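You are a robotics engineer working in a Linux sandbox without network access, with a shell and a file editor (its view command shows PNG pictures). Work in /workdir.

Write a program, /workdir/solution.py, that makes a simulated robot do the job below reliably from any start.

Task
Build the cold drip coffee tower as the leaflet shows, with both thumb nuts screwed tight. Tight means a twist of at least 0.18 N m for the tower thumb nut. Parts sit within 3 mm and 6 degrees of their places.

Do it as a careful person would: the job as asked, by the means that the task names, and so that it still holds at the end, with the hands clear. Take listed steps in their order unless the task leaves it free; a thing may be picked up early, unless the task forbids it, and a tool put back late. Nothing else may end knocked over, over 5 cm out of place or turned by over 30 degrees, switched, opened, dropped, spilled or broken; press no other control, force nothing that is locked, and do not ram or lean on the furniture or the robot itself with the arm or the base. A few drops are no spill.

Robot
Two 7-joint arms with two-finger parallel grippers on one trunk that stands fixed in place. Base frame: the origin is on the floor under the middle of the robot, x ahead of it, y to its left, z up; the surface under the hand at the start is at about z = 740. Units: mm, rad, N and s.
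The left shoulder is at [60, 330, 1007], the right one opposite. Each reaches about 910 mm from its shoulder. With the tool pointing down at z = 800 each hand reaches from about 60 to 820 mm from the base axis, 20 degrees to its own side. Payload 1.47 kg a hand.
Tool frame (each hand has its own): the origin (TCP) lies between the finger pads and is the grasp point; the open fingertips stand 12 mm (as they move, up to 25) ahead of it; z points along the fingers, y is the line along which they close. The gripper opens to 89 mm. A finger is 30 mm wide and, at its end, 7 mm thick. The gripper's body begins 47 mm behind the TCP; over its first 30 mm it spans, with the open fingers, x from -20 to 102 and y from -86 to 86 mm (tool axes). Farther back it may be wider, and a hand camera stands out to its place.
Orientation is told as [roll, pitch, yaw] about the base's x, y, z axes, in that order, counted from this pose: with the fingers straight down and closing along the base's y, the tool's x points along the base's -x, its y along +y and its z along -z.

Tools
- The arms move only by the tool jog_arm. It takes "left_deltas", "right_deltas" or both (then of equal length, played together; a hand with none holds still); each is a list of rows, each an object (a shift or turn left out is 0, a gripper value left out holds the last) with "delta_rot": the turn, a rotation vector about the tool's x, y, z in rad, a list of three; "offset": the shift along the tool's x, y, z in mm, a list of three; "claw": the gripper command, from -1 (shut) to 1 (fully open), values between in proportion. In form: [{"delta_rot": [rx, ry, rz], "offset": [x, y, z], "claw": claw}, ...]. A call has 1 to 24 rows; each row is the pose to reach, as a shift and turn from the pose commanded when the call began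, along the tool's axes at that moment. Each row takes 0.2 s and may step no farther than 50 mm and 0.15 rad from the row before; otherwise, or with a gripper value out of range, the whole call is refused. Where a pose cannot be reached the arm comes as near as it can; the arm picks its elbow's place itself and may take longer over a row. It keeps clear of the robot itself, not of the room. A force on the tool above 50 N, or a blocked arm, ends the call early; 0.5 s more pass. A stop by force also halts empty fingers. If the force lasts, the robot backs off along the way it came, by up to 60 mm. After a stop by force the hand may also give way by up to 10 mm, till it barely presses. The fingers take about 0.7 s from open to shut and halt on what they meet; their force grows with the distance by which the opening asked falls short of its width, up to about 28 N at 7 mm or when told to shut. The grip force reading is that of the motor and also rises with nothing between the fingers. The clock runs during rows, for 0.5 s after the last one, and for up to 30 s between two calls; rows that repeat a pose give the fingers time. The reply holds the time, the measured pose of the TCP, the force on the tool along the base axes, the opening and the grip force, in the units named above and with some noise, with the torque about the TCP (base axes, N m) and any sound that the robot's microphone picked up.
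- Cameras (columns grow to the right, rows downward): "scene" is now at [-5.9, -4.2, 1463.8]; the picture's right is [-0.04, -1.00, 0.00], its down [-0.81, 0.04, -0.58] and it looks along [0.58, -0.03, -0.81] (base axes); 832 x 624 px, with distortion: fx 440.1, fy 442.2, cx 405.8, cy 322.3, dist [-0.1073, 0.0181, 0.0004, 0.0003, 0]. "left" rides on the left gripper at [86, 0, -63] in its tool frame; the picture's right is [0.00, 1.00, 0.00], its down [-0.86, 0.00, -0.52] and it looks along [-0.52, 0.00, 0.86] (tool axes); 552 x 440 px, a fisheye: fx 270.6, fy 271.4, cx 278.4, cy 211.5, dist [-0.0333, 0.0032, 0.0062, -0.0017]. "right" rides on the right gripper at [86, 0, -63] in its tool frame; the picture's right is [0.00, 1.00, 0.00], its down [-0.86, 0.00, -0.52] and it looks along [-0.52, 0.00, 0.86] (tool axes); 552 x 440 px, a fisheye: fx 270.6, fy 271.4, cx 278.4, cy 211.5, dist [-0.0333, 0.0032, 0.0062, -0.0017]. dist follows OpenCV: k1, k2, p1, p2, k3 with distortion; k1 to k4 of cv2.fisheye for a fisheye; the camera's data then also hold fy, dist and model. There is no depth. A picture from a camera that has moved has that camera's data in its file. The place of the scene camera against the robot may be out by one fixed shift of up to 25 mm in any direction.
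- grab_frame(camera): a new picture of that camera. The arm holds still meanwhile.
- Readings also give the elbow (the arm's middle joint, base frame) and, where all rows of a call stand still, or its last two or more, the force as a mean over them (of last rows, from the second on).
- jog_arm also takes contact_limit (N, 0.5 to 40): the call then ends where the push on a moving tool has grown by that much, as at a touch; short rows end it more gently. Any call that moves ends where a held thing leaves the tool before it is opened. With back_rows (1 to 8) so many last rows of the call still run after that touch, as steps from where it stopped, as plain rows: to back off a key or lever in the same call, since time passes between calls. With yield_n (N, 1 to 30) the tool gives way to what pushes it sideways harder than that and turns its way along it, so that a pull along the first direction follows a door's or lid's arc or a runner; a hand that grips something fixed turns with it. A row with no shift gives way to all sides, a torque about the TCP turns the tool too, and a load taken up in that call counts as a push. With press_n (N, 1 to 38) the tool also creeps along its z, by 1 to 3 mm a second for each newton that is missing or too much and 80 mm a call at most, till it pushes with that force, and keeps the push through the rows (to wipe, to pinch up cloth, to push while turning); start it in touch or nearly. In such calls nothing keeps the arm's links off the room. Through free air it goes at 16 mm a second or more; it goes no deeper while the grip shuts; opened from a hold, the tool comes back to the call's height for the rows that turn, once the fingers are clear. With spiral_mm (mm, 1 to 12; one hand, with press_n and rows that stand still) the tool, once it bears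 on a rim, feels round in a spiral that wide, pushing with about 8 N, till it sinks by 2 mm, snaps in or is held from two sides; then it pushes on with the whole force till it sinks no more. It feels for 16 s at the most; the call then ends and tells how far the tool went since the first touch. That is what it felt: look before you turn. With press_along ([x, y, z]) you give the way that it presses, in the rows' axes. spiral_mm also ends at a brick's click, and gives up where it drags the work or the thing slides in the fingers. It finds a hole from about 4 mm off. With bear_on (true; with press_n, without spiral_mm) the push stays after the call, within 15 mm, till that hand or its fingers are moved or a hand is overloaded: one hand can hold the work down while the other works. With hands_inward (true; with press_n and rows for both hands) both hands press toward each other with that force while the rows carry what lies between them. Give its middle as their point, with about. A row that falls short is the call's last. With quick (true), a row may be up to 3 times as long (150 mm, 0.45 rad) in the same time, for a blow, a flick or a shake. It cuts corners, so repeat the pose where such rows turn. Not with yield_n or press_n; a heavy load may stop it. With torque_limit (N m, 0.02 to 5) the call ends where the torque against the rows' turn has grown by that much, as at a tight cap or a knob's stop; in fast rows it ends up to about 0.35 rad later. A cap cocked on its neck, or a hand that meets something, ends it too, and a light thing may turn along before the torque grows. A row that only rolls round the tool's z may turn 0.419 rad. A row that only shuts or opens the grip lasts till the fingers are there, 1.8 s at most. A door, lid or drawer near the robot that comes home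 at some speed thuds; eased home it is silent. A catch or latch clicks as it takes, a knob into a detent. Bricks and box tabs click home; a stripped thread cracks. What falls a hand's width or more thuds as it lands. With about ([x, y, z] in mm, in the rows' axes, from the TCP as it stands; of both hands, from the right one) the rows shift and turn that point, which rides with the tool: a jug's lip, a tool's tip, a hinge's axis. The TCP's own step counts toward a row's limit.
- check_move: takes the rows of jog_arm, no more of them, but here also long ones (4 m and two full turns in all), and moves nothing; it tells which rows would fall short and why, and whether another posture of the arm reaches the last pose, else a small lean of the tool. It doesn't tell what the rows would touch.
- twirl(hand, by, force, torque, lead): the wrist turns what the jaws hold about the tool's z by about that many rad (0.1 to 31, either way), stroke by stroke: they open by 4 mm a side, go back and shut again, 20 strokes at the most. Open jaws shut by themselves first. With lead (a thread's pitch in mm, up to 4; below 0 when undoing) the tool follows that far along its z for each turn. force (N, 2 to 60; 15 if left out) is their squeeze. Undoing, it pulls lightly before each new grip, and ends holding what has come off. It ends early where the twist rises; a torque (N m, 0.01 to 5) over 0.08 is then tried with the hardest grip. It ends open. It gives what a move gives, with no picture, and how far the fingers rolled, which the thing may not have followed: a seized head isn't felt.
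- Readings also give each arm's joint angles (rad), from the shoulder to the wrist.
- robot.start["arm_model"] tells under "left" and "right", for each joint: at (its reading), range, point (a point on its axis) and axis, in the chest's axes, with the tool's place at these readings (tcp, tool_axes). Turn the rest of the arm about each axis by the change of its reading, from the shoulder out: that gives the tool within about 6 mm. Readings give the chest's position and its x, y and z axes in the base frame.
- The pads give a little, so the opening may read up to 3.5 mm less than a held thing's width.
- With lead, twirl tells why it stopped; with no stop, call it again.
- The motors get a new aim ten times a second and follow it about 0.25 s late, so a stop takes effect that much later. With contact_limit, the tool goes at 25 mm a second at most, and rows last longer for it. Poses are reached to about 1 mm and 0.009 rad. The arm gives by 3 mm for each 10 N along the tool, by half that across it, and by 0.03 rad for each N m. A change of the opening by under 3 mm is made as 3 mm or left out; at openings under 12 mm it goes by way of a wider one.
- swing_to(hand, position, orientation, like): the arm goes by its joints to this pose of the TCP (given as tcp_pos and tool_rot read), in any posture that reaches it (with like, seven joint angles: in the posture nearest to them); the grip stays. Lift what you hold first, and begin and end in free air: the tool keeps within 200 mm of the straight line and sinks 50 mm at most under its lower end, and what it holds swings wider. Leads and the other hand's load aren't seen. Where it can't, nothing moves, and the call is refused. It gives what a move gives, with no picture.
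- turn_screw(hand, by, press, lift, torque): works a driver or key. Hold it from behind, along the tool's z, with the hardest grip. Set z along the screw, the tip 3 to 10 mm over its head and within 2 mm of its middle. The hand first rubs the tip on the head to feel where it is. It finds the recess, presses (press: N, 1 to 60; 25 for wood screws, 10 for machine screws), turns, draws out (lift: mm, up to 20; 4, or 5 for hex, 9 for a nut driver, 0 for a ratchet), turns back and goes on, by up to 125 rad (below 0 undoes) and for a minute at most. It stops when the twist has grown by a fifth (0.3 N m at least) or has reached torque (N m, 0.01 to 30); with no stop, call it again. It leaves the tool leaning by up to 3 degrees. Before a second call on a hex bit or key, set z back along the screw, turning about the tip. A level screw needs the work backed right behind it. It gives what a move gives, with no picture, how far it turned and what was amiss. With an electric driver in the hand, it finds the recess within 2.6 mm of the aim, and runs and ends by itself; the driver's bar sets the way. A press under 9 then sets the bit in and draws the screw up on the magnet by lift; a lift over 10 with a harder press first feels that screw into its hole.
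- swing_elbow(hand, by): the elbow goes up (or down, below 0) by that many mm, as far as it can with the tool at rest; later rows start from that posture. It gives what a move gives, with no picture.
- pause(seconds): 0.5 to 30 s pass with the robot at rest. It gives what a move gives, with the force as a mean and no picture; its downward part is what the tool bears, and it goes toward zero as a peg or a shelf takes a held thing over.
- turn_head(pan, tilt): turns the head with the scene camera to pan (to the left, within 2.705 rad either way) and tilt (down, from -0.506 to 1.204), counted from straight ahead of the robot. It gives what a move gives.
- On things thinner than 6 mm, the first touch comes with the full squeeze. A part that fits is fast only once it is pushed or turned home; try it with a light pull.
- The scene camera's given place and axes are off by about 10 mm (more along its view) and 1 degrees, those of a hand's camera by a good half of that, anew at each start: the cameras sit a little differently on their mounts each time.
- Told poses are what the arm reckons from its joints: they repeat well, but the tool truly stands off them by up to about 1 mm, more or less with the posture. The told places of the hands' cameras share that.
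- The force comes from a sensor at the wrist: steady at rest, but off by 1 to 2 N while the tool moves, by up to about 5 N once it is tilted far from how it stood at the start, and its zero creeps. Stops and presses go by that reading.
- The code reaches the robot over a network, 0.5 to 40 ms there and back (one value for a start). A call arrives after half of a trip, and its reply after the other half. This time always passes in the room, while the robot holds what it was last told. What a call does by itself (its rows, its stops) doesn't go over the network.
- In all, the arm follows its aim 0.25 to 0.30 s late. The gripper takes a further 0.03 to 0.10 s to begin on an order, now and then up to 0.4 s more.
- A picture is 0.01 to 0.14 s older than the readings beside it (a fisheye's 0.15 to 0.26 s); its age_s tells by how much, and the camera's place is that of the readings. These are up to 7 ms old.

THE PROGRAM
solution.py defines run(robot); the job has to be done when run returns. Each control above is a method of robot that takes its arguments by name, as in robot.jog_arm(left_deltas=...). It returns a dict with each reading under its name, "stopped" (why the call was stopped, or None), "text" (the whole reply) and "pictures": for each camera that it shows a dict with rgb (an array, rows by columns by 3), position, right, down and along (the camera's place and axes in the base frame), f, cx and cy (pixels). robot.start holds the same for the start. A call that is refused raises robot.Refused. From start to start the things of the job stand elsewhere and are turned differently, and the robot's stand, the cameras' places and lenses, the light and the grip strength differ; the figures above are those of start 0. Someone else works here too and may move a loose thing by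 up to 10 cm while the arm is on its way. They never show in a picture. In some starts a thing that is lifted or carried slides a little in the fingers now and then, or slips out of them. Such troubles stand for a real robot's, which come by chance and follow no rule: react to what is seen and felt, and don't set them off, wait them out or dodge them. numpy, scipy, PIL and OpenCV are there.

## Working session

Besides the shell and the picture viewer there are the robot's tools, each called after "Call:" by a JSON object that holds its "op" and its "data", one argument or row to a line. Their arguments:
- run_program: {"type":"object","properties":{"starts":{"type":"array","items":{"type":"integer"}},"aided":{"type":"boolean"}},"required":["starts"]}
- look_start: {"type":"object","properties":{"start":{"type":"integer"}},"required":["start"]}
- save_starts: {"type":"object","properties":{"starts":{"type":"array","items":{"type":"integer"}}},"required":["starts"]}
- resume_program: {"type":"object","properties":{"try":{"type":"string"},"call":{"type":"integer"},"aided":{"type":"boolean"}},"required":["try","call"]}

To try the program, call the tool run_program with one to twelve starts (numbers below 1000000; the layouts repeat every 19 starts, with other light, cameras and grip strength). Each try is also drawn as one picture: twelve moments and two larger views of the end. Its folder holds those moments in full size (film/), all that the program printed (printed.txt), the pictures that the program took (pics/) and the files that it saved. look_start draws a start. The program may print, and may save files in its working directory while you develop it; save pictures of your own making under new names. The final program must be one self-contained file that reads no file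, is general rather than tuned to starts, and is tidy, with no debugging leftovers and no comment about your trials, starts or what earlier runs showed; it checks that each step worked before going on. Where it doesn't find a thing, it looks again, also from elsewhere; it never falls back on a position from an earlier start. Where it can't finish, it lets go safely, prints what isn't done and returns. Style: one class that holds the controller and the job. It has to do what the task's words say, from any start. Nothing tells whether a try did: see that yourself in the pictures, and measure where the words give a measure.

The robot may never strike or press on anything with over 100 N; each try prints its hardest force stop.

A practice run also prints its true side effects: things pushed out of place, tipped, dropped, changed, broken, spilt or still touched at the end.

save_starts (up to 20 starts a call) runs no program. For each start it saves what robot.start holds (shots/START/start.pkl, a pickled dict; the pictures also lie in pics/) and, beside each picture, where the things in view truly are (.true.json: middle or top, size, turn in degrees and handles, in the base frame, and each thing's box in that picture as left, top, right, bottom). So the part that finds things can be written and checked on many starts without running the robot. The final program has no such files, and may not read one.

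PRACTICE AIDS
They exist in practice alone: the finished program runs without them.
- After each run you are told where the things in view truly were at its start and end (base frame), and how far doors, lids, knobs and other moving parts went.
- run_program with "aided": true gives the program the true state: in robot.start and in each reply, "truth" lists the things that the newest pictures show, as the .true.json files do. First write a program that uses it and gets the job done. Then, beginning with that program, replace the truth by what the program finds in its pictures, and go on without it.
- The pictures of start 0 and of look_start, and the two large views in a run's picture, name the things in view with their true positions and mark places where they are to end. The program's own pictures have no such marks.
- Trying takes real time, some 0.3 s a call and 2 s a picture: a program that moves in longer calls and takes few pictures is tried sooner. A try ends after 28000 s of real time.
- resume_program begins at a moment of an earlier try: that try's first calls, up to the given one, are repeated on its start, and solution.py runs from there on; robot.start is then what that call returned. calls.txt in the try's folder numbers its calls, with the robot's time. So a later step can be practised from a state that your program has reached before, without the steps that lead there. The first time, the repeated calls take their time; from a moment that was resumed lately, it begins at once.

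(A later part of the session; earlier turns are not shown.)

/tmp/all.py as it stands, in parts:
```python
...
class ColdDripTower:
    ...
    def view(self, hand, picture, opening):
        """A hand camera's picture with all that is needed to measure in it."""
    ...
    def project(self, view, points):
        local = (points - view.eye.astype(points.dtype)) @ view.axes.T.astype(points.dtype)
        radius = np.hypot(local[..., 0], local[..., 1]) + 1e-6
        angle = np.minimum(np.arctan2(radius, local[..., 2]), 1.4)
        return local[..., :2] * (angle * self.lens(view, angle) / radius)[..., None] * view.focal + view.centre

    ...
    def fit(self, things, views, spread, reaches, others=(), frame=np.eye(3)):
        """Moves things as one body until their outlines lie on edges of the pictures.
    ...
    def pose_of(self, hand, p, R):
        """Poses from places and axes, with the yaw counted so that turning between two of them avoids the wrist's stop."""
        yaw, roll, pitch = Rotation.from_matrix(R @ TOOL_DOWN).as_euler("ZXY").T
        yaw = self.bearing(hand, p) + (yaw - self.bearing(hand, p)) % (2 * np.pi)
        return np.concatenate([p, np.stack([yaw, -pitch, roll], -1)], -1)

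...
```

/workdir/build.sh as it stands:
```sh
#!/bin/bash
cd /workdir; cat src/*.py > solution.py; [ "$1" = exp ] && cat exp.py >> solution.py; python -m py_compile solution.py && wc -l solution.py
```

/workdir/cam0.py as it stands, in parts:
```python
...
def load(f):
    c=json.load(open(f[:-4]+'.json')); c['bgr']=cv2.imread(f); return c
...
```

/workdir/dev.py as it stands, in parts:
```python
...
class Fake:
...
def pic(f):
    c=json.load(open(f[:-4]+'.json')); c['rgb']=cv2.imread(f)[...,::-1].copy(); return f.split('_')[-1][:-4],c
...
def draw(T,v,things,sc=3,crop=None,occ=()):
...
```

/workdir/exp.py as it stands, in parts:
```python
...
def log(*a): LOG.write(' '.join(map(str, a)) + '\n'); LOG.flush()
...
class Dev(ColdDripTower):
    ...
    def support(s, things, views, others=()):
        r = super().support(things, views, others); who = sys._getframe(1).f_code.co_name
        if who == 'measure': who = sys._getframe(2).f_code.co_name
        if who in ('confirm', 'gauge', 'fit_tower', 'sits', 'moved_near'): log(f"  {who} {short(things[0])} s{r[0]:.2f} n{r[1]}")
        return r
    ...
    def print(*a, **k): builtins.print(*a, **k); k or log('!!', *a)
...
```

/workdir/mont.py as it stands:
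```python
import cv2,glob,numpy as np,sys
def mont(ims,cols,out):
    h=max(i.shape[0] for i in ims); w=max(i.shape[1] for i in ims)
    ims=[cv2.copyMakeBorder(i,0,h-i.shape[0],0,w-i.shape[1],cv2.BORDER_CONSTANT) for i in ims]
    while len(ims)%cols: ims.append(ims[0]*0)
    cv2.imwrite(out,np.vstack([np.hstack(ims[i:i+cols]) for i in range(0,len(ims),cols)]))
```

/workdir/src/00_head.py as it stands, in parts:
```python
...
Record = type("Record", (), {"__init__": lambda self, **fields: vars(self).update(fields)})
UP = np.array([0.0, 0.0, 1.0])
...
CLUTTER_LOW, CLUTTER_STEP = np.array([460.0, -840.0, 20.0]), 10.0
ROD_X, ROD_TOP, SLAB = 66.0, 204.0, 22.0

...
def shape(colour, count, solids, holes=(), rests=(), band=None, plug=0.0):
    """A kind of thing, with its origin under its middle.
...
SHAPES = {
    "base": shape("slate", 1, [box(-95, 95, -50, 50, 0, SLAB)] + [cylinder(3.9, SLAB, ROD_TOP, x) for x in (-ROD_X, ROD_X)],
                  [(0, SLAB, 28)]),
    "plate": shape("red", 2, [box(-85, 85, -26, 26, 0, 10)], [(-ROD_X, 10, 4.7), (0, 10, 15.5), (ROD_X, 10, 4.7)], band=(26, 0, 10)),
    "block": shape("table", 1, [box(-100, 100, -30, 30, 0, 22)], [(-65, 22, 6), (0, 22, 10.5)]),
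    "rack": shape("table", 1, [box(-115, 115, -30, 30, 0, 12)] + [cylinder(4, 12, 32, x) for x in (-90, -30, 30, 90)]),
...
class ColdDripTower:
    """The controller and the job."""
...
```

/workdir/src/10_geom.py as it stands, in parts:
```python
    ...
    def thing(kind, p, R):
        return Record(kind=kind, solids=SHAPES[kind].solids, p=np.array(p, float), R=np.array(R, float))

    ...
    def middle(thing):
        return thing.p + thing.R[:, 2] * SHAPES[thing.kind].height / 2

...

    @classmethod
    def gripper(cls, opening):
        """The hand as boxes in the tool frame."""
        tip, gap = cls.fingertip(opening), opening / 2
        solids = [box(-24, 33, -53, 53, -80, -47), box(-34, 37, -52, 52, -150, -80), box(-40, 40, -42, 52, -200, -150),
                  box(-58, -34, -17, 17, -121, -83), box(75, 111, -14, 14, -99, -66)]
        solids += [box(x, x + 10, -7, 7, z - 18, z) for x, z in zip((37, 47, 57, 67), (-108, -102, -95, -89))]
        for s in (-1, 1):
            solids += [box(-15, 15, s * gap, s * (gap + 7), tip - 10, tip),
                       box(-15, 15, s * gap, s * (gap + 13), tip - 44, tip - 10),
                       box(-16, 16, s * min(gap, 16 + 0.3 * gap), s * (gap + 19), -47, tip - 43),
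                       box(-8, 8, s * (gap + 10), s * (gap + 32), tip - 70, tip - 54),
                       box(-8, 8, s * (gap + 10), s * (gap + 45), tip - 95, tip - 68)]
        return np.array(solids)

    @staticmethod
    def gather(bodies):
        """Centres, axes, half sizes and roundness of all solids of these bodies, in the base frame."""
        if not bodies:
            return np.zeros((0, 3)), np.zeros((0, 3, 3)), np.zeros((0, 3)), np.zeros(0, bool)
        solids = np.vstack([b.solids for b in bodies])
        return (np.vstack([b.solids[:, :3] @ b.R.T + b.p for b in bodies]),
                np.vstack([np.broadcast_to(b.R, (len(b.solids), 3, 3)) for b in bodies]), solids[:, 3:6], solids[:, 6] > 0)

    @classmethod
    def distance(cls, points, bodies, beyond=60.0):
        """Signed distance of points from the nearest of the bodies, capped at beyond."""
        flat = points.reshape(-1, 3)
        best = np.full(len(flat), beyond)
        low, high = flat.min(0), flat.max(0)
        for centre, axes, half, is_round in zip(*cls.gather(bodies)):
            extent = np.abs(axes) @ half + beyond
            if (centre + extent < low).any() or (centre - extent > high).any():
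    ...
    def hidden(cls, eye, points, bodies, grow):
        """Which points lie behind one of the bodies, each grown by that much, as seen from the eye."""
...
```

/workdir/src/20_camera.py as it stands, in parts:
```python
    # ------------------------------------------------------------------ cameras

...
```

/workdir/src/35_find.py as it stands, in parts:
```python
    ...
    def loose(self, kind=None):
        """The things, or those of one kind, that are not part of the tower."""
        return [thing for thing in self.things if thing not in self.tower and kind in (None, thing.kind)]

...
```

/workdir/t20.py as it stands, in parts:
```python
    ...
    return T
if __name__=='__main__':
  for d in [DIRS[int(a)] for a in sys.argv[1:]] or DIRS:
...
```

View /workdir/runs/018_start0/film.png

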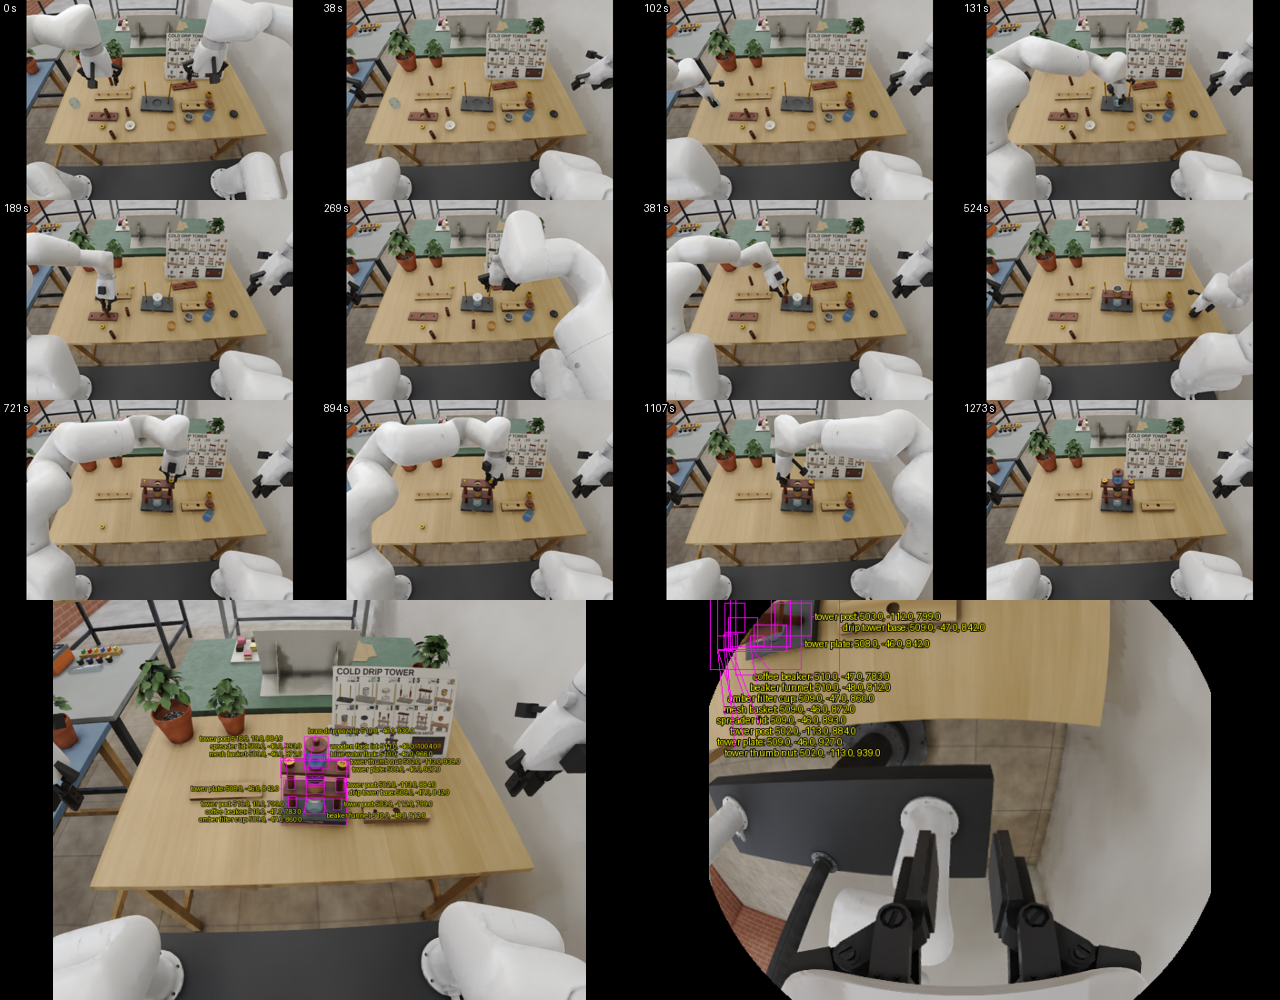

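```bash
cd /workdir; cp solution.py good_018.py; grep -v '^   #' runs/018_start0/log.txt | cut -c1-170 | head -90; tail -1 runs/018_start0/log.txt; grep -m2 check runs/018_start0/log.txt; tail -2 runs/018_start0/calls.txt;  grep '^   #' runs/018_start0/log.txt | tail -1
```

```text
== clear 4
== survey 4
found plate[438.3 271.  740. ]t0.0s0.80 plate[ 657.  -240.4  740. ]t0.0s0.77 base[507.3 -45.9 740. ]t0.0s0.71 rack[591.3 229.4 740. ]t0.0s0.64 block[ 481.6 -291.9  740. ]
== beaker 16 0 call 40 real 87
pick left beaker[525.3 457.  740. ]t0.0 tilt 0 grasp [ 0.   0.  57.5] open 72 pick [525.35 457.02 797.45   2.16  -0.     0.  ] place [507.29 -45.92 813.45   2.07  -0.    
  confirm beaker[524.5 456.1 739.9]t0.0 s0.60 n125
  gauge beaker[505.7 -45.5 986. ]t0.3 s0.58 n119
  gauge beaker[503.1 -42.2 983.8]t2.1 s0.39 n112
  load [-0.3 -0.6 57.8] change [-0.2 -0.6 -0.1]
  fit_tower base[510.4 -47.8 740. ]t0.0 s0.81 n321
  seat [510.4 -47.8 756. ] yaw 1.470
  gauge beaker[509.7 -47.1 769.1]t0.2 s0.59 n118
  gauge beaker[509.6 -46.9 769.1]t0.4 s0.61 n118
  load [-0.7 -0.5 57.6] change [-0.4  0.  -0.3]
  fit_tower base[509.9 -48.  740. ]t0.0 s0.71 n585
  seat [509.9 -48.  756. ] yaw 1.468
  sink to 757.5 -> [509.8 -47.9 757.7] False
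  sink to 753.5 -> [509.9 -47.8 756.1] True
  sits beaker[509.7 -47.8 755.5]t0.2 s0.71 n105
== funnel 65 0 call 63 real 157
pick left funnel[372.3 109.5 740. ]t0.0 tilt 0 grasp [ 0.   0.  30.7] open 72 pick [372.32 109.55 770.65   3.93  -0.     0.  ] place [509.94 -48.04 835.65   4.02  -0.    
  confirm funnel[372.4 108.5 740. ]t0.0 s0.92 n64
  gauge funnel[511.7 -47.6 908.1]t0.5 s0.68 n64
  gauge funnel[511.6 -47.7 908. ]t0.6 s0.69 n64
  load [-0.6  0.6 30.8] change [0.2 0.7 0.2]
  fit_tower base[510.3 -47.7 740. ]t0.0 s0.73 n430
  seat [510.6 -47.9 805. ] yaw 1.470
  gauge funnel[509.8 -48.1 818.4]t0.4 s0.69 n64
  gauge funnel[509.6 -48.4 818. ]t0.7 s0.68 n64
  load [-0.6  0.7 30.9] change [-0.   0.1  0.1]
  fit_tower base[510.3 -48.  740. ]t0.0 s0.65 n745
  seat [510.7 -48.2 805. ] yaw 1.470
  sink to 806.5 -> [510.8 -48.7 806. ] False
  sink to 802.5 -> [511.  -48.9 804.9] False
  sits funnel[511.3 -48.6 805. ]t0.2 s0.82 n65
== post 22 -66.0 call 84 real 196
pick left post[432.8 235.  750. ]t0.0 tilt 35 grasp [28.5  0.  70.8] open 38 pick [449.68 231.68 824.39   2.95   0.61   0.  ] place [ 514.62 -100.34  836.39    4.02    0.
  confirm post[434.1 234.2 749.7]t0.0 s0.58 n71
  gauge post[ 502.6 -115.9  965. ]t0.4 s0.63 n53
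  gauge post[ 501.9 -116.9  964.5]t3.1 s0.74 n55
  load [26.7  0.3 72.7] change [-1.4  0.5  1.7]
  fit_tower base[510.4 -49.6 740. ]t0.0 s0.63 n154
  seat [ 502.8 -115.2  762. ] yaw 1.457
  gauge post[ 503.1 -114.7  950.9]t0.2 s0.72 n54
  gauge post[ 502.7 -115.3  950.7]t1.7 s0.73 n55
  load [27.2  0.3 72.8] change [0.5 0.1 0.2]
  fit_tower base[510.9 -47.2 740. ]t0.0 s0.58 n299
  seat [ 504.3 -112.4  762. ] yaw 1.469
!! Setback: the post has slid too far to be set in
== clear 96
  gauge post[361.  -20.7 810.3]t0.1 s0.59 n53
  gauge post[360.9 -20.6 810.4]t1.9 s0.61 n54
  load [27.1 -0.5 72.1] change [-0.1 -0.9 -0.7]
  sink to 747.0 -> [359.8 -19.7 746.8] False
  sink to 737.5 -> [359.9 -19.9 740. ] True
  confirm post[360.2 -20.6 739.8]t0.0 s0.80 n71
== survey 108
  fit_tower base[507.8 -46.2 740. ]t0.0 s0.52 n3096
found plate[438.3 271.2 740. ]t0.0s0.80 plate[ 656.9 -240.4  740. ]t0.0s0.77 base[507.8 -46.2 740. ]t0.0s0.71 rack[591.5 229.4 740. ]t0.0s0.64 block[ 481.2 -291.7  740. ]
== post 22 -66.0 call 144 real 302
pick right post[358.7 -20.  740. ]t0.0 tilt 35 grasp [28.5  0.  70.8] open 38 pick [370.86  -7.84 814.39   3.93   0.61   0.  ] place [ 518.27 -116.88  836.39    2.85    0
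  confirm post[357.5 -19.1 739.6]t0.0 s0.72 n71
  gauge post[ 501.  -113.1  966.1]t0.1 s0.76 n51
  gauge post[ 501.  -113.   966.1]t0.5 s0.73 n51
  load [28.1  0.8 70.8] change [ 0.1  0.6 -0.3]
  fit_tower base[508.  -46.6 740. ]t0.0 s0.64 n401
  seat [ 501.2 -112.2  762. ] yaw 1.472
  gauge post[ 501.1 -112.5  951.2]t0.4 s0.78 n50
  gauge post[ 500.5 -112.4  951.2]t0.7 s0.73 n51
  load [27.9  0.9 70.8] change [-0.2  0.1 -0. ]
  fit_tower base[507.9 -46.6 740. ]t0.0 s0.66 n814
  seat [ 501.2 -112.2  762. ] yaw 1.472
  sink to 939.5 -> [ 501.1 -112.3  939.3] False
  sink to 769.0 -> [ 501.3 -112.1  769.3] False
  sink to 759.5 -> [ 501.3 -112.7  762.5] True
  sits post[ 501.3 -111.8  762. ]t0.2 s0.67 n66
== post 22 66.0 call 168 real 381
pick left post[444.  123.8 740. ]t0.0 tilt 35 grasp [28.5  0.  70.8] open 38 pick [459.91 117.23 814.39   2.75   0.61   0.  ] place [527.47  30.07 836.39   3.83   0.61  -
  confirm post[444.7 123.1 739.5]t0.0 s0.72 n71
  gauge post[514.7  20.  965.3]t0.5 s0.63 n52
  gauge post[513.8  19.3 965.1]t1.9 s0.75 n53
  load [28.4 -0.4 72.2] change [-0.3 -0.2  1.5]
  fit_tower base[510.8 -46.9 740. ]t0.0 s0.67 n480
  seat [517.4  18.5 762. ] yaw 1.467
  gauge post[516.9  18.7 950.8]t0.3 s0.73 n54
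  gauge post[517.   18.8 950.8]t0.8 s0.74 n54
  load [28.8 -0.5 72.1] change [ 0.4 -0.1 -0.1]
  fit_tower base[510.3 -47.  740. ]t0.0 s0.65 n956
  seat [516.9  18.6 762. ] yaw 1.470
  sink to 939.5 -> [517.   18.9 939.1] False
real 2350.9632091522217
   #41 check 'every row is in reach'
   #64 check 'every row is in reach'
504 1272.2 s jog_arm
505 1273.2 s swing_to
   #505 swing_to r t1273 [299.8, -400.2, 1100.4] [0.002, -0.001, 3.14] F[-0.9, -0.7, -0.8] w25.5   q[-0.278, -0.763, -0.003, 2.29, -0.005, 1.616, -0.278]
```

```bash
cd /workdir; L=runs/018_start0/log.txt; grep '^== ' $L | grep real | tr '\n' ';'; echo; grep -E 'sink|sits|confirm|twirl' $L | tail -n +18 | cut -c1-150 | sed 's/  */ /g' | tr '\n' ';' | cut -c1-6000
```

```text
== beaker 16 0 call 40 real 87;== funnel 65 0 call 63 real 157;== post 22 -66.0 call 84 real 196;== post 22 -66.0 call 144 real 302;== post 22 66.0 call 168 real 381;== plate 97 0 call 192 real 463;== cup 99 0 call 217 real 527;== basket 114 0 call 238 real 569;== spreader 145 0 call 261 real 623;== post 107 -66.0 call 282 real 666;== post 107 66.0 call 305 real 721;== plate 182 0 call 328 real 789;== nut 192 -66.0 call 361 real 904;== nut 192 66.0 call 388 real 1557;== nozzle 174 0 call 442 real 2200;== flask 195 0 call 463 real 2254;== lid 251 0 call 484 real 2310;
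 confirm post[444.7 123.1 739.5]t0.0 s0.72 n71; sink to 939.5 -> [517. 18.9 939.1] False; sink to 769.0 -> [515.3 17.8 769.4] False; sink to 759.5 -> [515.5 17.6 761.2] True; sits post[516.8 18.7 761.8]t0.6 s0.65 n65; confirm plate[ 656.5 -241.2 740.6]t0.0 s0.73 n175; sink to 939.5 -> [506.6 -46. 939.6] False; sink to 844.0 -> [507.1 -46. 931.9] True; sink to 911.9 -> [506.6 -46.3 912.6] False; sink to 844.0 -> [506.9 -45.7 843.7] False; sink to 834.5 -> [506.8 -45.6 837.3] True; sits plate[506.6 -45.1 837.4]t0.2 s0.72 n137; confirm cup[ 351. -115.3 739.7]t0.0 s0.51 n104; sink to 842.5 -> [508.7 -46.4 842.3] False; sink to 836.5 -> [509. -46.8 838.9] False; sits cup[509.1 -46.6 838.5]t0.4 s0.66 n87; confirm basket[ 400.8 -219. 740.3]t0.0 s0.70 n103; sink to 876.5 -> [508.5 -47.2 875.8] False; sink to 861.0 -> [508.7 -47.5 860.9] False; sink to 851.5 -> [508.9 -47.1 854.3] False; sits basket[509.2 -47.3 854.4]t0.4 s0.67 n89; confirm spreader[ 417.6 -504.7 739.5]t0.0 s0.70 n58; sink to 886.5 -> [507.6 -45.6 886.5] False; sink to 882.5 -> [507.7 -45.5 884.3] False; sits spreader[507.3 -45. 883.5]t0.3 s0.74 n55; confirm post[305.7 191.5 739.9]t0.0 s0.68 n71; sink to 939.5 -> [ 500. -112.1 939.2] False; sink to 854.0 -> [ 499.9 -112.1 853.3] False; sink to 844.5 -> [ 500. -112.3 846.8] True; sits post[ 500.1 -112.1 846.8]t0.4 s0.59 n65; confirm post[693.3 252.6 739.8]t0.0 s0.77 n71; sink to 939.5 -> [516.9 18.3 939.1] False; sink to 854.0 -> [516.6 18.2 854.1] False; sink to 844.5 -> [516.9 18.1 846.4] True; sits post[517.2 18.3 846.8]t0.6 s0.62 n65; confirm plate[437.9 269.8 740.1]t0.0 s0.74 n175; sink to 939.5 -> [510.7 -47.9 944.3] True; sink to 939.5 -> [510.5 -47.7 943.2] True; sink to 939.5 -> [512.4 -47.7 944.4] True; sink to 939.5 -> [510.8 -46.5 944.5] True; sink to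 939.5 -> [510.1 -45.8 944.3] True; sink to 939.5 -> [508.9 -46.7 939.9] False; sink to 929.0 -> [509.2 -46.6 932.2] False; sink to 919.5 -> [509.2 -46.5 932.2] True; sink to 919.5 -> [508.9 -46.7 922.1] True; sits plate[509.3 -46.6 922.1]t0.2 s0.80 n164; confirm nut[662.2 110.6 739.9]t0.0 s0.63 n48; sink to 939.5 -> [ 502.4 -113.9 941.8] True; sink to 939.5 -> [ 502.2 -113.6 940.4] False; sink to 936.5 -> [ 502.2 -113.4 939.5] True; #379 twirl l t785 [501.6, -113.6, 962.5] [0.008, 0.01, -0.667] F[-0.1, -0.3, -0.7] w39.2 q[0.297, 0.691, 0.77, 1.251, -0.473, 1.389, -2.772]; #380 twirl l t844 [502.0, -114.3, 960.8] [-0.002, -0.02, 1.462] F[-0.2, 0.0, -0.7] w39.2 q[0.541, 0.599, 0.374, 1.265, -0.229, 1.33, -0.766]; #381 twirl l t862 [502.4, -114.2, 959.8] [0.012, 0.005, -0.427] F[0.1, -0.2, -0.4] w39.2 q[0.344, 0.668, 0.686, 1.258, -0.421, 1.365, -2.557]; #382 twirl l t883 [502.2, -114.2, 960.3] [-0.009, -0.014, 2.204] F[-0.1, -0.3, -0.8] w39.2 the twist at the wrist rose to the torque asked for q[0; #383 twirl l t894 [501.9, -114.2, 960.5] [-0.005, -0.014, 2.191] F[-0.1, -0.2, -0.5] w38.1 the twist at the wrist rose to the torque asked for q[0; sits nut[ 502.9 -113.8 931.8]t0.6 s0.58 n48; confirm nut[368.2 264.4 740.1]t0.0 s0.49 n48; sink to 939.5 -> [514.9 18.4 942.3] False; sink to 939.5 -> [514.8 18.4 942.3] True; sink to 939.5 -> [516.5 18.4 942.3] True; sink to 939.5 -> [515.3 19.3 942.2] True; sink to 939.5 -> [513.9 19.5 942.2] True; sink to 939.5 -> [514.1 18.3 942.1] True; sink to 939.5 -> [514.6 16.8 941.2] False; sink to 939.5 -> [515.4 18.2 942. ] True; sink to 939.5 -> [517.4 17.9 942.1] True; sink to 939.5 -> [516.3 19.3 942.3] True; sink to 939.5 -> [516.2 20.5 942.2] True; sink to 939.5 -> [514.9 20.3 942.1] True; sink to 939.5 -> [513.7 20.3 942.3] True; sink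 to 939.5 -> [512.6 19.1 942. ] True; sink to 939.5 -> [512.7 18.2 942. ] True; sink to 939.5 -> [513.8 17.1 940.8] False; sink to 936.5 -> [513.8 16.5 940.3] True; #434 twirl r t1046 [515.0, 17.6, 967.5] [-0.009, -0.061, 1.072] F[0.1, -0.7, -0.9] w38.1 q[0.595, 0.298, 0.059, 1.674, 0.0, 1.11, 2.721]; #435 twirl r t1107 [514.3, 17.5, 965.7] [-0.011, -0.066, 1.08] F[0.2, -0.7, -0.8] w38.1 q[0.649, 0.293, -0.002, 1.686, 0.021, 1.098, 2.7]; #436 twirl r t1150 [513.8, 17.1, 964.6] [-0.012, 0.057, -2.41] F[-0.7, -0.5, -1.1] w38.1 the twist at the wrist rose to the torque asked for q[0.3; #437 twirl r t1162 [513.7, 17.0, 964.5] [-0.012, 0.056, -2.412] F[-0.5, -0.8, -0.9] w38.1 the twist at the wrist rose to the torque asked for q[0.; sits nut[514.5 19.2 932.4]t0.9 s0.59 n48; confirm nozzle[ 562.4 -382.6 740.1]t0.0 s0.59 n65; sink to 918.5 -> [507.2 -46. 918.4] False; sink to 911.5 -> [507.6 -45.6 914.5] False; sits nozzle[507.7 -45.8 914.7]t0.4 s0.54 n66; confirm flask[ 396.8 -325.9 740.1]t0.0 s0.59 n124; sink to 942.5 -> [508.1 -46.2 942.5] False; sink to 932.5 -> [508. -46.1 935.5] True; sits flask[507.6 -45.8 934.8]t0.7 s0.71 n123; confirm lid[ 481. -359.7 761.4]t0.0 s0.54 n88; sink to 992.5 -> [508.9 -46.3 992.8] False; sink to 988.5 -> [509.2 -45.7 990.9] True; sits lid[509.1 -46.2 989.9]t0.5 s0.58 n78;
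```

```bash
cd /workdir; L=runs/018_start0/log.txt; awk '/== plate 182/,/== nozzle/' $L | grep -E 'pic|gauge|load|seat|fit_tower|pick' | cut -c1-140; ls runs/018_start0/pics | sed -n '1,5p;20,22p'; ls runs/018_start0/pics | wc -l; grep -c ' pic ' $L
```

```text
pick left plate[438.3 271.2 740. ]t0.0 tilt 0 grasp [ 0.  0. 25.] open 70 pick [438.26 271.19 765.01   1.51  -0.     0.  ] place [510.24 -48
   #332 pic left no.78
   #338 pic left no.79
  gauge plate[511.4 -47.8 963.7]t0.4 s0.79 n157
  gauge plate[511.4 -47.8 963.7]t0.4 s0.79 n157
  load [-0.3 -0.5 25.5] change [ 0.3 -0.5  0.1]
  fit_tower base[510.3 -47.2 740. ]t0.0 s0.58 n67
  seat [510.4 -46.9 922. ] yaw 1.459
   #340 pic left no.80
  gauge plate[509.7 -46.8 950.9]t0.3 s0.79 n157
  gauge plate[509.7 -46.8 950.9]t0.3 s0.79 n157
  load [-0.2 -0.6 25.4] change [ 0.1 -0.2 -0.1]
  fit_tower base[510.9 -45.7 740. ]t0.0 s0.38 n137
  seat [510.6 -46.9 922. ] yaw 1.455
   #358 pic left no.81
pick left nut[661.7 111.6 740. ]t0.0 tilt 0 grasp [ 0.   0.  27.8] open 44 pick [661.71 111.57 767.78   2.75  -0.     0.  ] place [ 502.98 -
   #365 pic left no.82
   #371 pic left no.83
  gauge nut[ 502.6 -113.2  965.2]t0.2 s0.51 n36
  gauge nut[ 502.2 -113.1  964.8]t0.5 s0.53 n36
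  load [-0.1 -0.  27.3] change [-0.4  0.   0.1]
  fit_tower base[509.1 -48.7 740. ]t0.0 s0.52 n634
  seat [ 502.1 -114.3  939. ] yaw 1.463
   #373 pic left no.84
  gauge nut[ 502.  -113.6  951. ]t0.3 s0.54 n36
  gauge nut[ 499.2 -112.7  946.5]t2.4 s0.58 n37
  load [-0.4  0.  27.3] change [-0.3  0.   0.1]
  fit_tower base[509.4 -48.5 740. ]t0.0 s0.50 n1268
  seat [ 502.4 -113.9  939. ] yaw 1.464
   #386 pic left no.85
pick right nut[371.3 264.6 740. ]t0.0 tilt 0 grasp [ 0.   0.  27.8] open 44 pick [371.28 264.64 767.78   4.12  -0.     0.  ] place [516.44  
   #392 pic right no.86
   #398 pic right no.87
  gauge nut[516.3  16.6 964.5]t0.2 s0.43 n34
  gauge nut[514.7  13.8 962. ]t3.4 s0.49 n34
  load [-3.5 -0.4 30.2] change [-3.6 -0.4  2.3]
  fit_tower base[508.4 -47.  740. ]t0.0 s0.59 n416
  seat [515.1  18.3 939. ] yaw 1.464
   #400 pic right no.88
  gauge nut[514.7  18.9 951. ]t0.4 s0.42 n34
  gauge nut[514.5  18.6 950.5]t0.4 s0.42 n34
  load [-3.1 -0.6 30.1] change [ 0.3 -0.2 -0. ]
  fit_tower base[507.9 -47.2 740. ]t0.0 s0.57 n810
  seat [514.8  18.3 939. ] yaw 1.465
   #440 pic right no.89
000_left.json
000_left.png
000_right.json
000_right.png
000_scene.json
022_left.png
025_left.json
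025_left.png
208
101
```

```bash
cd /workdir; cat > ov.py <<'E'
from dev import *
def looked(d,n):
    f=sorted(glob.glob(f'{d}/pics/*.png'))[2+n]; st=pickle.load(open(f'{d}/look_{n}.pkl','rb'))
    T=ColdDripTower(Fake(0)); T.mount=st['mount']; T.things=[Record(**t) for t in st['things']]; T.tower=[T.things[i] for i in st['tower']]
    for t in T.things: t.solids=SHAPES[t.kind].solids
    v=T.view(*pic(f),st['opening']); F=v.fingers
    part=min(T.loose(),key=lambda t:np.linalg.norm(T.middle(t)-F.p))
    pose=T.pose_of(v.hand,F.p,F.R); T.pose=lambda h:pose.copy()
    T.load=Record(hand=v.hand,thing=part,R=F.R.T@part.R,p=F.R.T@(part.p-F.p))
    return T,v,part
def near(T,v,things,at,sc=4,crop=440):
    im=draw(T,v,things,sc); c=(T.project(v,at[None])[0]+.5)*sc; c=np.array(im.shape[1::-1])-c
    return cv2.getRectSubPix(im,(crop,crop),(float(round(c[0])),float(round(c[1]))))
if __name__=='__main__':
    d=glob.glob(f'runs/{sys.argv[1]}*')[0]; sc=float(sys.argv[2]); ims=[]
    for n in map(int,sys.argv[3:]):
        T,v,part=looked(d,n); im=near(T,v,[part]+T.tower,T.middle(part),sc); cv2.putText(im,f'{n} {part.kind}',(5,20),0,.6,(0,0,255),2); ims.append(im)
    while len(ims)%3 and len(ims)>3: ims.append(ims[0]*0)
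    cv2.imwrite('/tmp/o.png',np.vstack([np.hstack(ims[i:i+3]) for i in range(0,len(ims),3)]))
E
grep -E ' pic |== ' runs/018_start0/log.txt | sed -n '20,40p' | tr '\n' ' '; python ov.py 018 3.5 83 84 87 26 27 85
```

```text
   #44 pic left no.17    #51 pic left no.18    #54 pic left no.19    #61 pic left no.20 == funnel 65 0 call 63 real 157    #67 pic left no.21    #73 pic left no.22    #75 pic left no.23    #82 pic left no.24 == post 22 -66.0 call 84 real 196    #88 pic left no.25    #94 pic left no.26    #96 pic left no.27 == clear 96    #99 pic left no.28    #105 pic left no.29 == survey 108    #110 pic left no.30    #112 pic left no.31    #114 pic left no.32    #116 pic left no.33 
```

View /tmp/o.png

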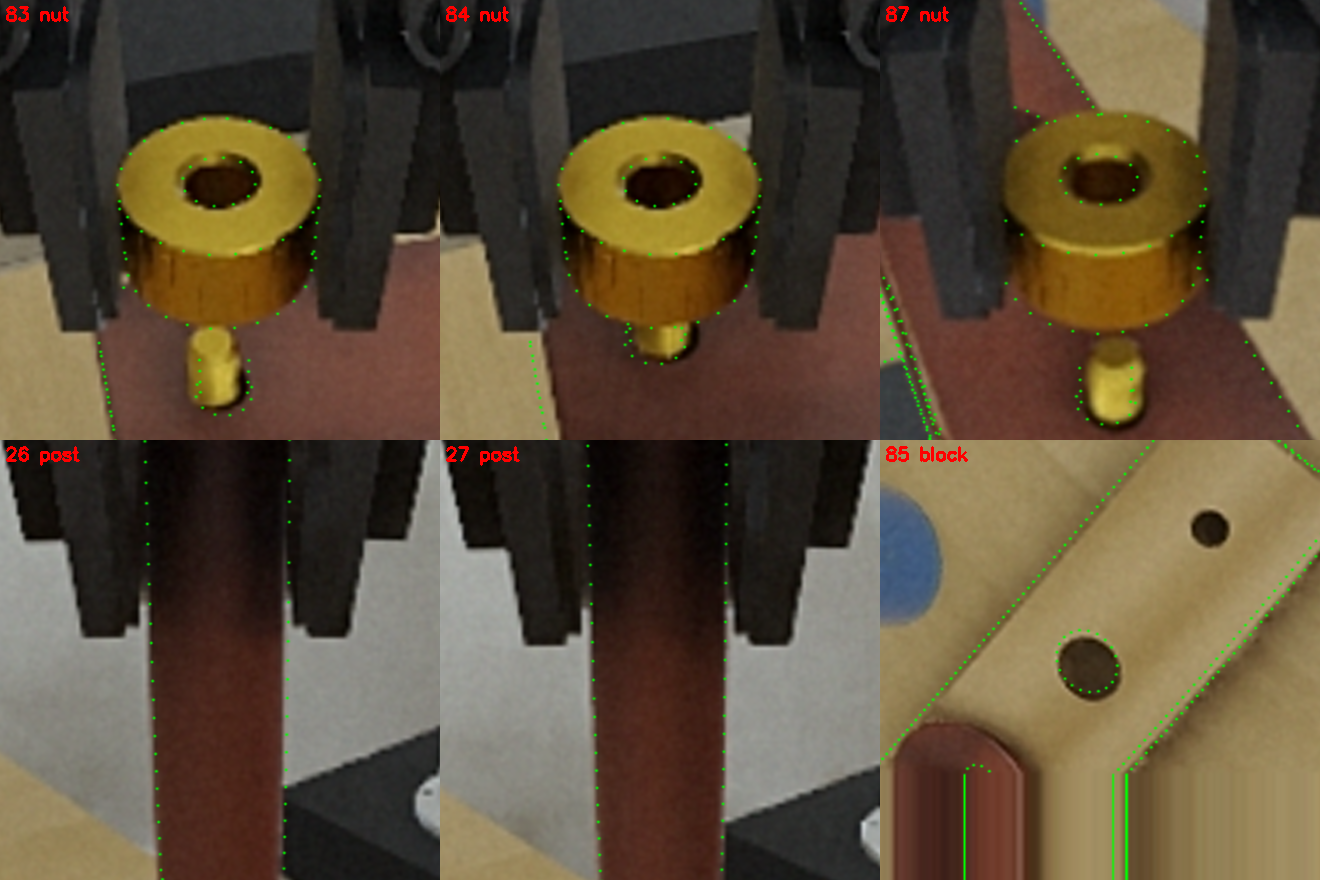

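```bash
cd /workdir; python - <<'E'
s=open('src/10_geom.py').read()
old=s[s.index("    @classmethod\n    def outline("):]
new='''    @classmethod
    def outline(cls, thing, eye, step):
        """Points and tangents along those edges and flanks of a thing that it shows to the eye."""
        local = thing.R.T @ (eye - thing.p)
        lines, rims = [], [(x, z, radius, -1, np.sign(z - 1)) for x, z, radius in SHAPES[thing.kind].holes]
        for *centre, hx, hy, hz, is_round in thing.solids:
            centre, half = np.array(centre), np.array([hx, hy, hz])
            if is_round:
                if hx > 4:
                    rims += [(centre[0], centre[2] + s * hz, hx, 1, s) for s in (-1, 1)]
                x, y = local[:2] - centre[:2]
                if np.hypot(x, y) > 1.2 * hx:
                    for a in np.arctan2(y, x) + np.array([-1, 1]) * np.arccos(hx / np.hypot(x, y)):
                        lines.append((centre + [hx * np.cos(a), hx * np.sin(a), 0], UP, hz, np.zeros(3)))
            else:
                for axis, s, t in itertools.product(range(3), (-1, 1), (-1, 1)):
                    outward = np.roll([0, s, t], axis)
                    lines.append((centre + half * outward, np.eye(3)[axis], half[axis], outward))
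        edges = []
        for centre, direction, half, outward in lines:
            n = max(1, int(2 * half / step))
            points = centre + np.outer((np.arange(n) + 0.5) / n * 2 - 1, direction) * max(half - 1.5, 0)
            edges.append([points, np.tile(direction, (n, 1)), np.tile(outward, (n, 1))])
        for x, z, radius, out, up in rims:
            a = np.linspace(0, 2 * np.pi, max(16, int(2 * np.pi * radius / step)), endpoint=False)
            radial = np.c_[np.cos(a), np.sin(a), 0 * a]
            edges.append([radius * radial + [x, 0, z], np.cross(UP, radial), out * radial + up * UP])
        points, tangents, outward = np.concatenate(edges, 1) @ thing.R.T
        shown = ~cls.hidden(eye, points + thing.p, [thing], -0.2)
        return (points + thing.p - CHAMFER / 2 * outward)[shown], tangents[shown]

'''
s=s.replace(old,new); open('src/10_geom.py','w').write(s)
s=open('src/00_head.py').read()
s=s.replace("ROD_X, ROD_TOP, SLAB = 66.0, 204.0, 22.0","ROD_X, ROD_TOP, SLAB, CHAMFER = 66.0, 204.0, 22.0, 0.7")
open('src/00_head.py','w').write(s)
E
cat > t21.py <<'E'
from ov import *
import dev,re
def firsts(d):
    L=open(d+'/log.txt').read().split('\n'); out=[]; new=False
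    for i,l in enumerate(L):
        if l.startswith('pick'): new=True
        if new and l.startswith('  gauge'): out.append(int(re.findall(r'no\.(\d+)',' '.join(L[i-2:i]))[-1])); new=False
    return out
if __name__=='__main__':
  d='runs/018_start0'
  for n in firsts(d):
    T,v,part=looked(d,n); o=[]
    for ch in (0,.7,1.2):
        dev.CHAMFER=ch; t=T.thing(part.kind,part.p,part.R)
        T.fit([t],[v],[.004,.004,.004,4,.5,4],(4,3,2,1.5,1.5),T.tower,v.fingers.R); dd=T.middle(t)-T.middle(part); r=T.middle(part)-v.eye
        o.append(f"ray{dd@r/np.linalg.norm(r):5.1f} s{T.support([t],[v],T.tower)[0]:.2f}")
    print(n,v.hand[0],part.kind.ljust(9),' | '.join(o))
E
OMP_NUM_THREADS=1 python t21.py; grep -B3 -A0 -E 'pic .* no' runs/018_start0/log.txt | grep -oE ' w[0-9.]+' | uniq | tr -d '\n'
```

```text
18 l beaker    ray  0.1 s0.58 | ray -0.5 s0.45 | ray -0.4 s0.41
22 l funnel    ray  0.0 s0.68 | ray -2.2 s0.60 | ray -3.6 s0.59
26 l post      ray  2.2 s0.72 | ray  0.7 s0.74 | ray -0.4 s0.74
47 r post      ray -0.3 s0.78 | ray -1.8 s0.78 | ray -2.9 s0.78
51 l post      ray  1.6 s0.70 | ray  0.2 s0.72 | ray -0.8 s0.72
55 r plate     ray  0.0 s0.78 | ray -1.2 s0.75 | ray -2.1 s0.62
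59 l cup       ray  0.5 s0.59 | ray -0.1 s0.53 | ray -1.4 s0.44
63 l basket    ray -0.2 s0.61 | ray -1.5 s0.77 | ray -2.2 s0.57
67 r spreader  ray  1.5 s0.46 | ray -1.1 s0.55 | ray -2.8 s0.57
71 r post      ray  0.6 s0.67 | ray -0.5 s0.57 | ray -3.3 s0.57
75 l post      ray  0.5 s0.64 | ray -1.7 s0.61 | ray -3.3 s0.62
79 l plate     ray -0.2 s0.79 | ray -1.3 s0.77 | ray -2.2 s0.65
83 l nut       ray  0.7 s0.47 | ray -3.3 s0.64 | ray -5.4 s0.71
87 r nut       ray -0.2 s0.41 | ray -3.5 s0.52 | ray -4.2 s0.59
91 r nozzle    ray -0.8 s0.51 | ray -3.5 s0.65 | ray -5.0 s0.69
95 r flask     ray -0.1 s0.58 | ray -1.0 s0.42 | ray -2.6 s0.45
99 r lid       ray  1.6 s0.42 | ray  0.0 s0.49 | ray -1.8 s0.53
 w88.9 w71.9 w53.9 w64.0 w71.9 w53.9 w64.0 w38.1 w20.0 w29.9 w88.9 w38.5 w19.6 w29.7 w29.9 w38.1 w20.0 w29.9 w29.7 w69.5 w51.9 w62.0 w29.9 w66.0 w47.5 w58.1 w66.0 w47.5 w57.6 w62.0 w66.0 w47.5 w58.3 w38.5 w19.6 w29.7 w57.6 w37.6 w20.0 w29.9 w70.0 w51.9 w62.0 w44.0 w26.0 w38.1 w35.2 w29.7 w43.6 w24.9 w38.1 w35.2 w56.1 w36.7 w48.4 w72.4 w53.7 w63.6 w33.7 w16.1 w25.5
```

```bash
cd /workdir; cp src/10_geom.py /tmp/10_geom_chamfer.py; python - <<'E'
s=open('src/10_geom.py').read(); g=open('good_018.py').read()
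old=s[s.index("    @classmethod\n    def outline("):]
new=g[g.index("    @classmethod\n    def outline("):g.index("    # ------------------------------------------------------------------ cameras")]
open('src/10_geom.py','w').write(s.replace(old,new))
s=open('src/00_head.py').read()
s=s.replace("ROD_X, ROD_TOP, SLAB, CHAMFER = 66.0, 204.0, 22.0, 0.7","ROD_X, ROD_TOP, SLAB = 66.0, 204.0, 22.0")
open('src/00_head.py','w').write(s)
E
cp /tmp/10_geom_chamfer.py geom_chamfer.txt
cat > ov2.py <<'E'
from ov import *
d=glob.glob(f'runs/{sys.argv[1]}*')[0]; sc=float(sys.argv[2]); ims=[]
for n in map(int,sys.argv[3:]):
    T,v,part=looked(d,n); im=draw(T,v,T.things,sc); cv2.putText(im,f'{n} {part.kind}',(5,20),0,.6,(0,0,255),2); ims.append(im)
k=2 if sc>0.9 else 3
while len(ims)%k and len(ims)>k: ims.append(ims[0]*0)
cv2.imwrite('/tmp/o.png',np.vstack([np.hstack(ims[i:i+k]) for i in range(0,len(ims),k)]))
E
OMP_NUM_THREADS=1 python ov2.py 018 1.25 79 80 55 26
```

```text
(no output)
```

View /tmp/o.png

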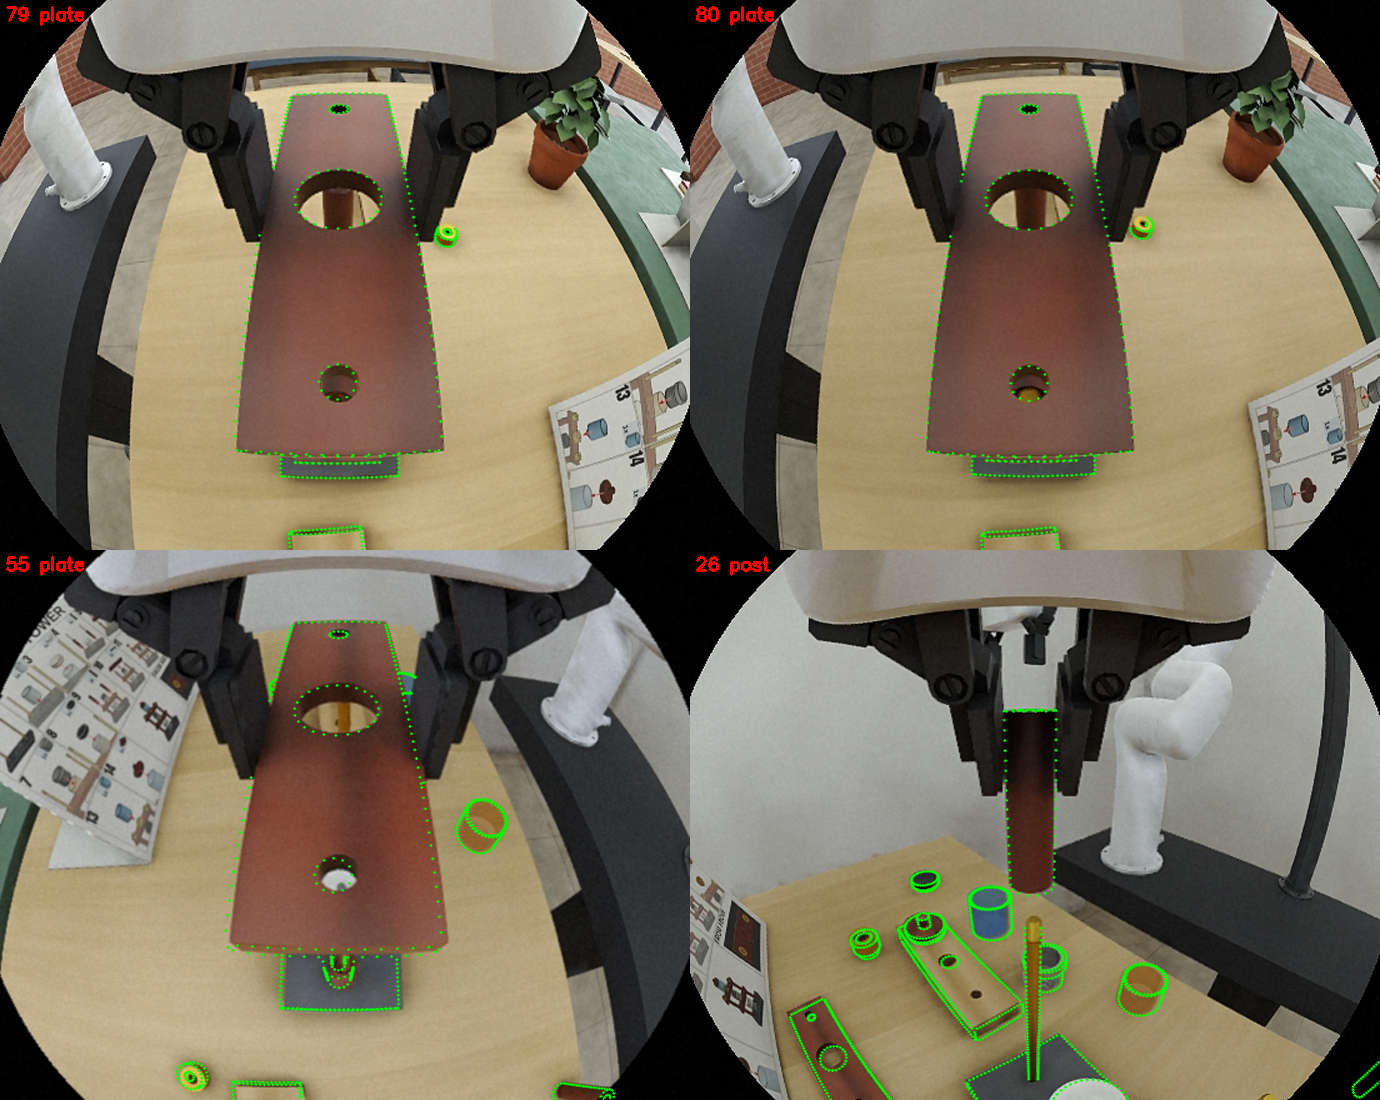

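```bash
cd /workdir; cat > t22.py <<'E'
from ov import *
import re
def hovers(d):
    L=open(d+'/log.txt').read().split('\n'); out=[]; new=False
    for i,l in enumerate(L):
        if l.startswith('pick'): new=True
        if new and ' pic ' in l: out.append(int(re.findall(r'no\.(\d+)',l)[-1])); new=False
    return out
if __name__=='__main__':
  d=glob.glob(f'runs/{sys.argv[1]}*')[0]; A=[]
  for n in hovers(d):
    T,v,part=looked(d,n)
    for t in T.loose():
        dist=np.linalg.norm(t.p-part.p)
        if dist<260 and t is not part:
            others=[o for o in T.things if o is not t]; r=[]
            for sh in (0,15,30,70):
                c=T.thing(t.kind,t.p+sh*np.array([np.cos(n),np.sin(n),0]),t.R); T.fit([c],[v],[1e-4,1e-4,.01,1.5,1.5,.5],(4,3,2),others); r.append(T.support([c],[v],others))
            tot=len(T.outline(t,v.eye,4.0)[0])
            if r[0][1]>.5*tot: A.append((r[0][0],t.kind,round(dist),r[0][1],[round(x[0],2) for x in r[1:]]))
  A.sort(); print(len(A)); [print(f'{a[0]:.2f}',*a[1:]) for a in A[:8]]
  B=np.array([a[4] for a in A]); print(np.percentile(B,[50,90,100],axis=0))
E
OMP_NUM_THREADS=1 python t22.py 018
```

```text
33
0.45 lid 214 104 [np.float64(0.12), np.float64(0.08), np.float64(0.1)]
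0.47 cup 95 110 [np.float64(0.07), np.float64(0.05), np.float64(0.09)]
0.48 flask 175 71 [np.float64(0.14), np.float64(0.04), 0.0]
0.50 lid 160 59 [np.float64(0.1), np.float64(0.05), np.float64(0.06)]
0.51 lid 88 91 [np.float64(0.15), np.float64(0.09), 0.0]
0.55 flask 179 74 [np.float64(0.08), np.float64(0.04), np.float64(0.07)]
0.56 post 152 67 [np.float64(0.54), np.float64(0.08), np.float64(0.04)]
0.58 block 111 136 [np.float64(0.04), np.float64(0.04), np.float64(0.05)]
[[0.12 0.08 0.07]
 [0.52 0.25 0.15]
 [0.61 0.51 0.24]]
```

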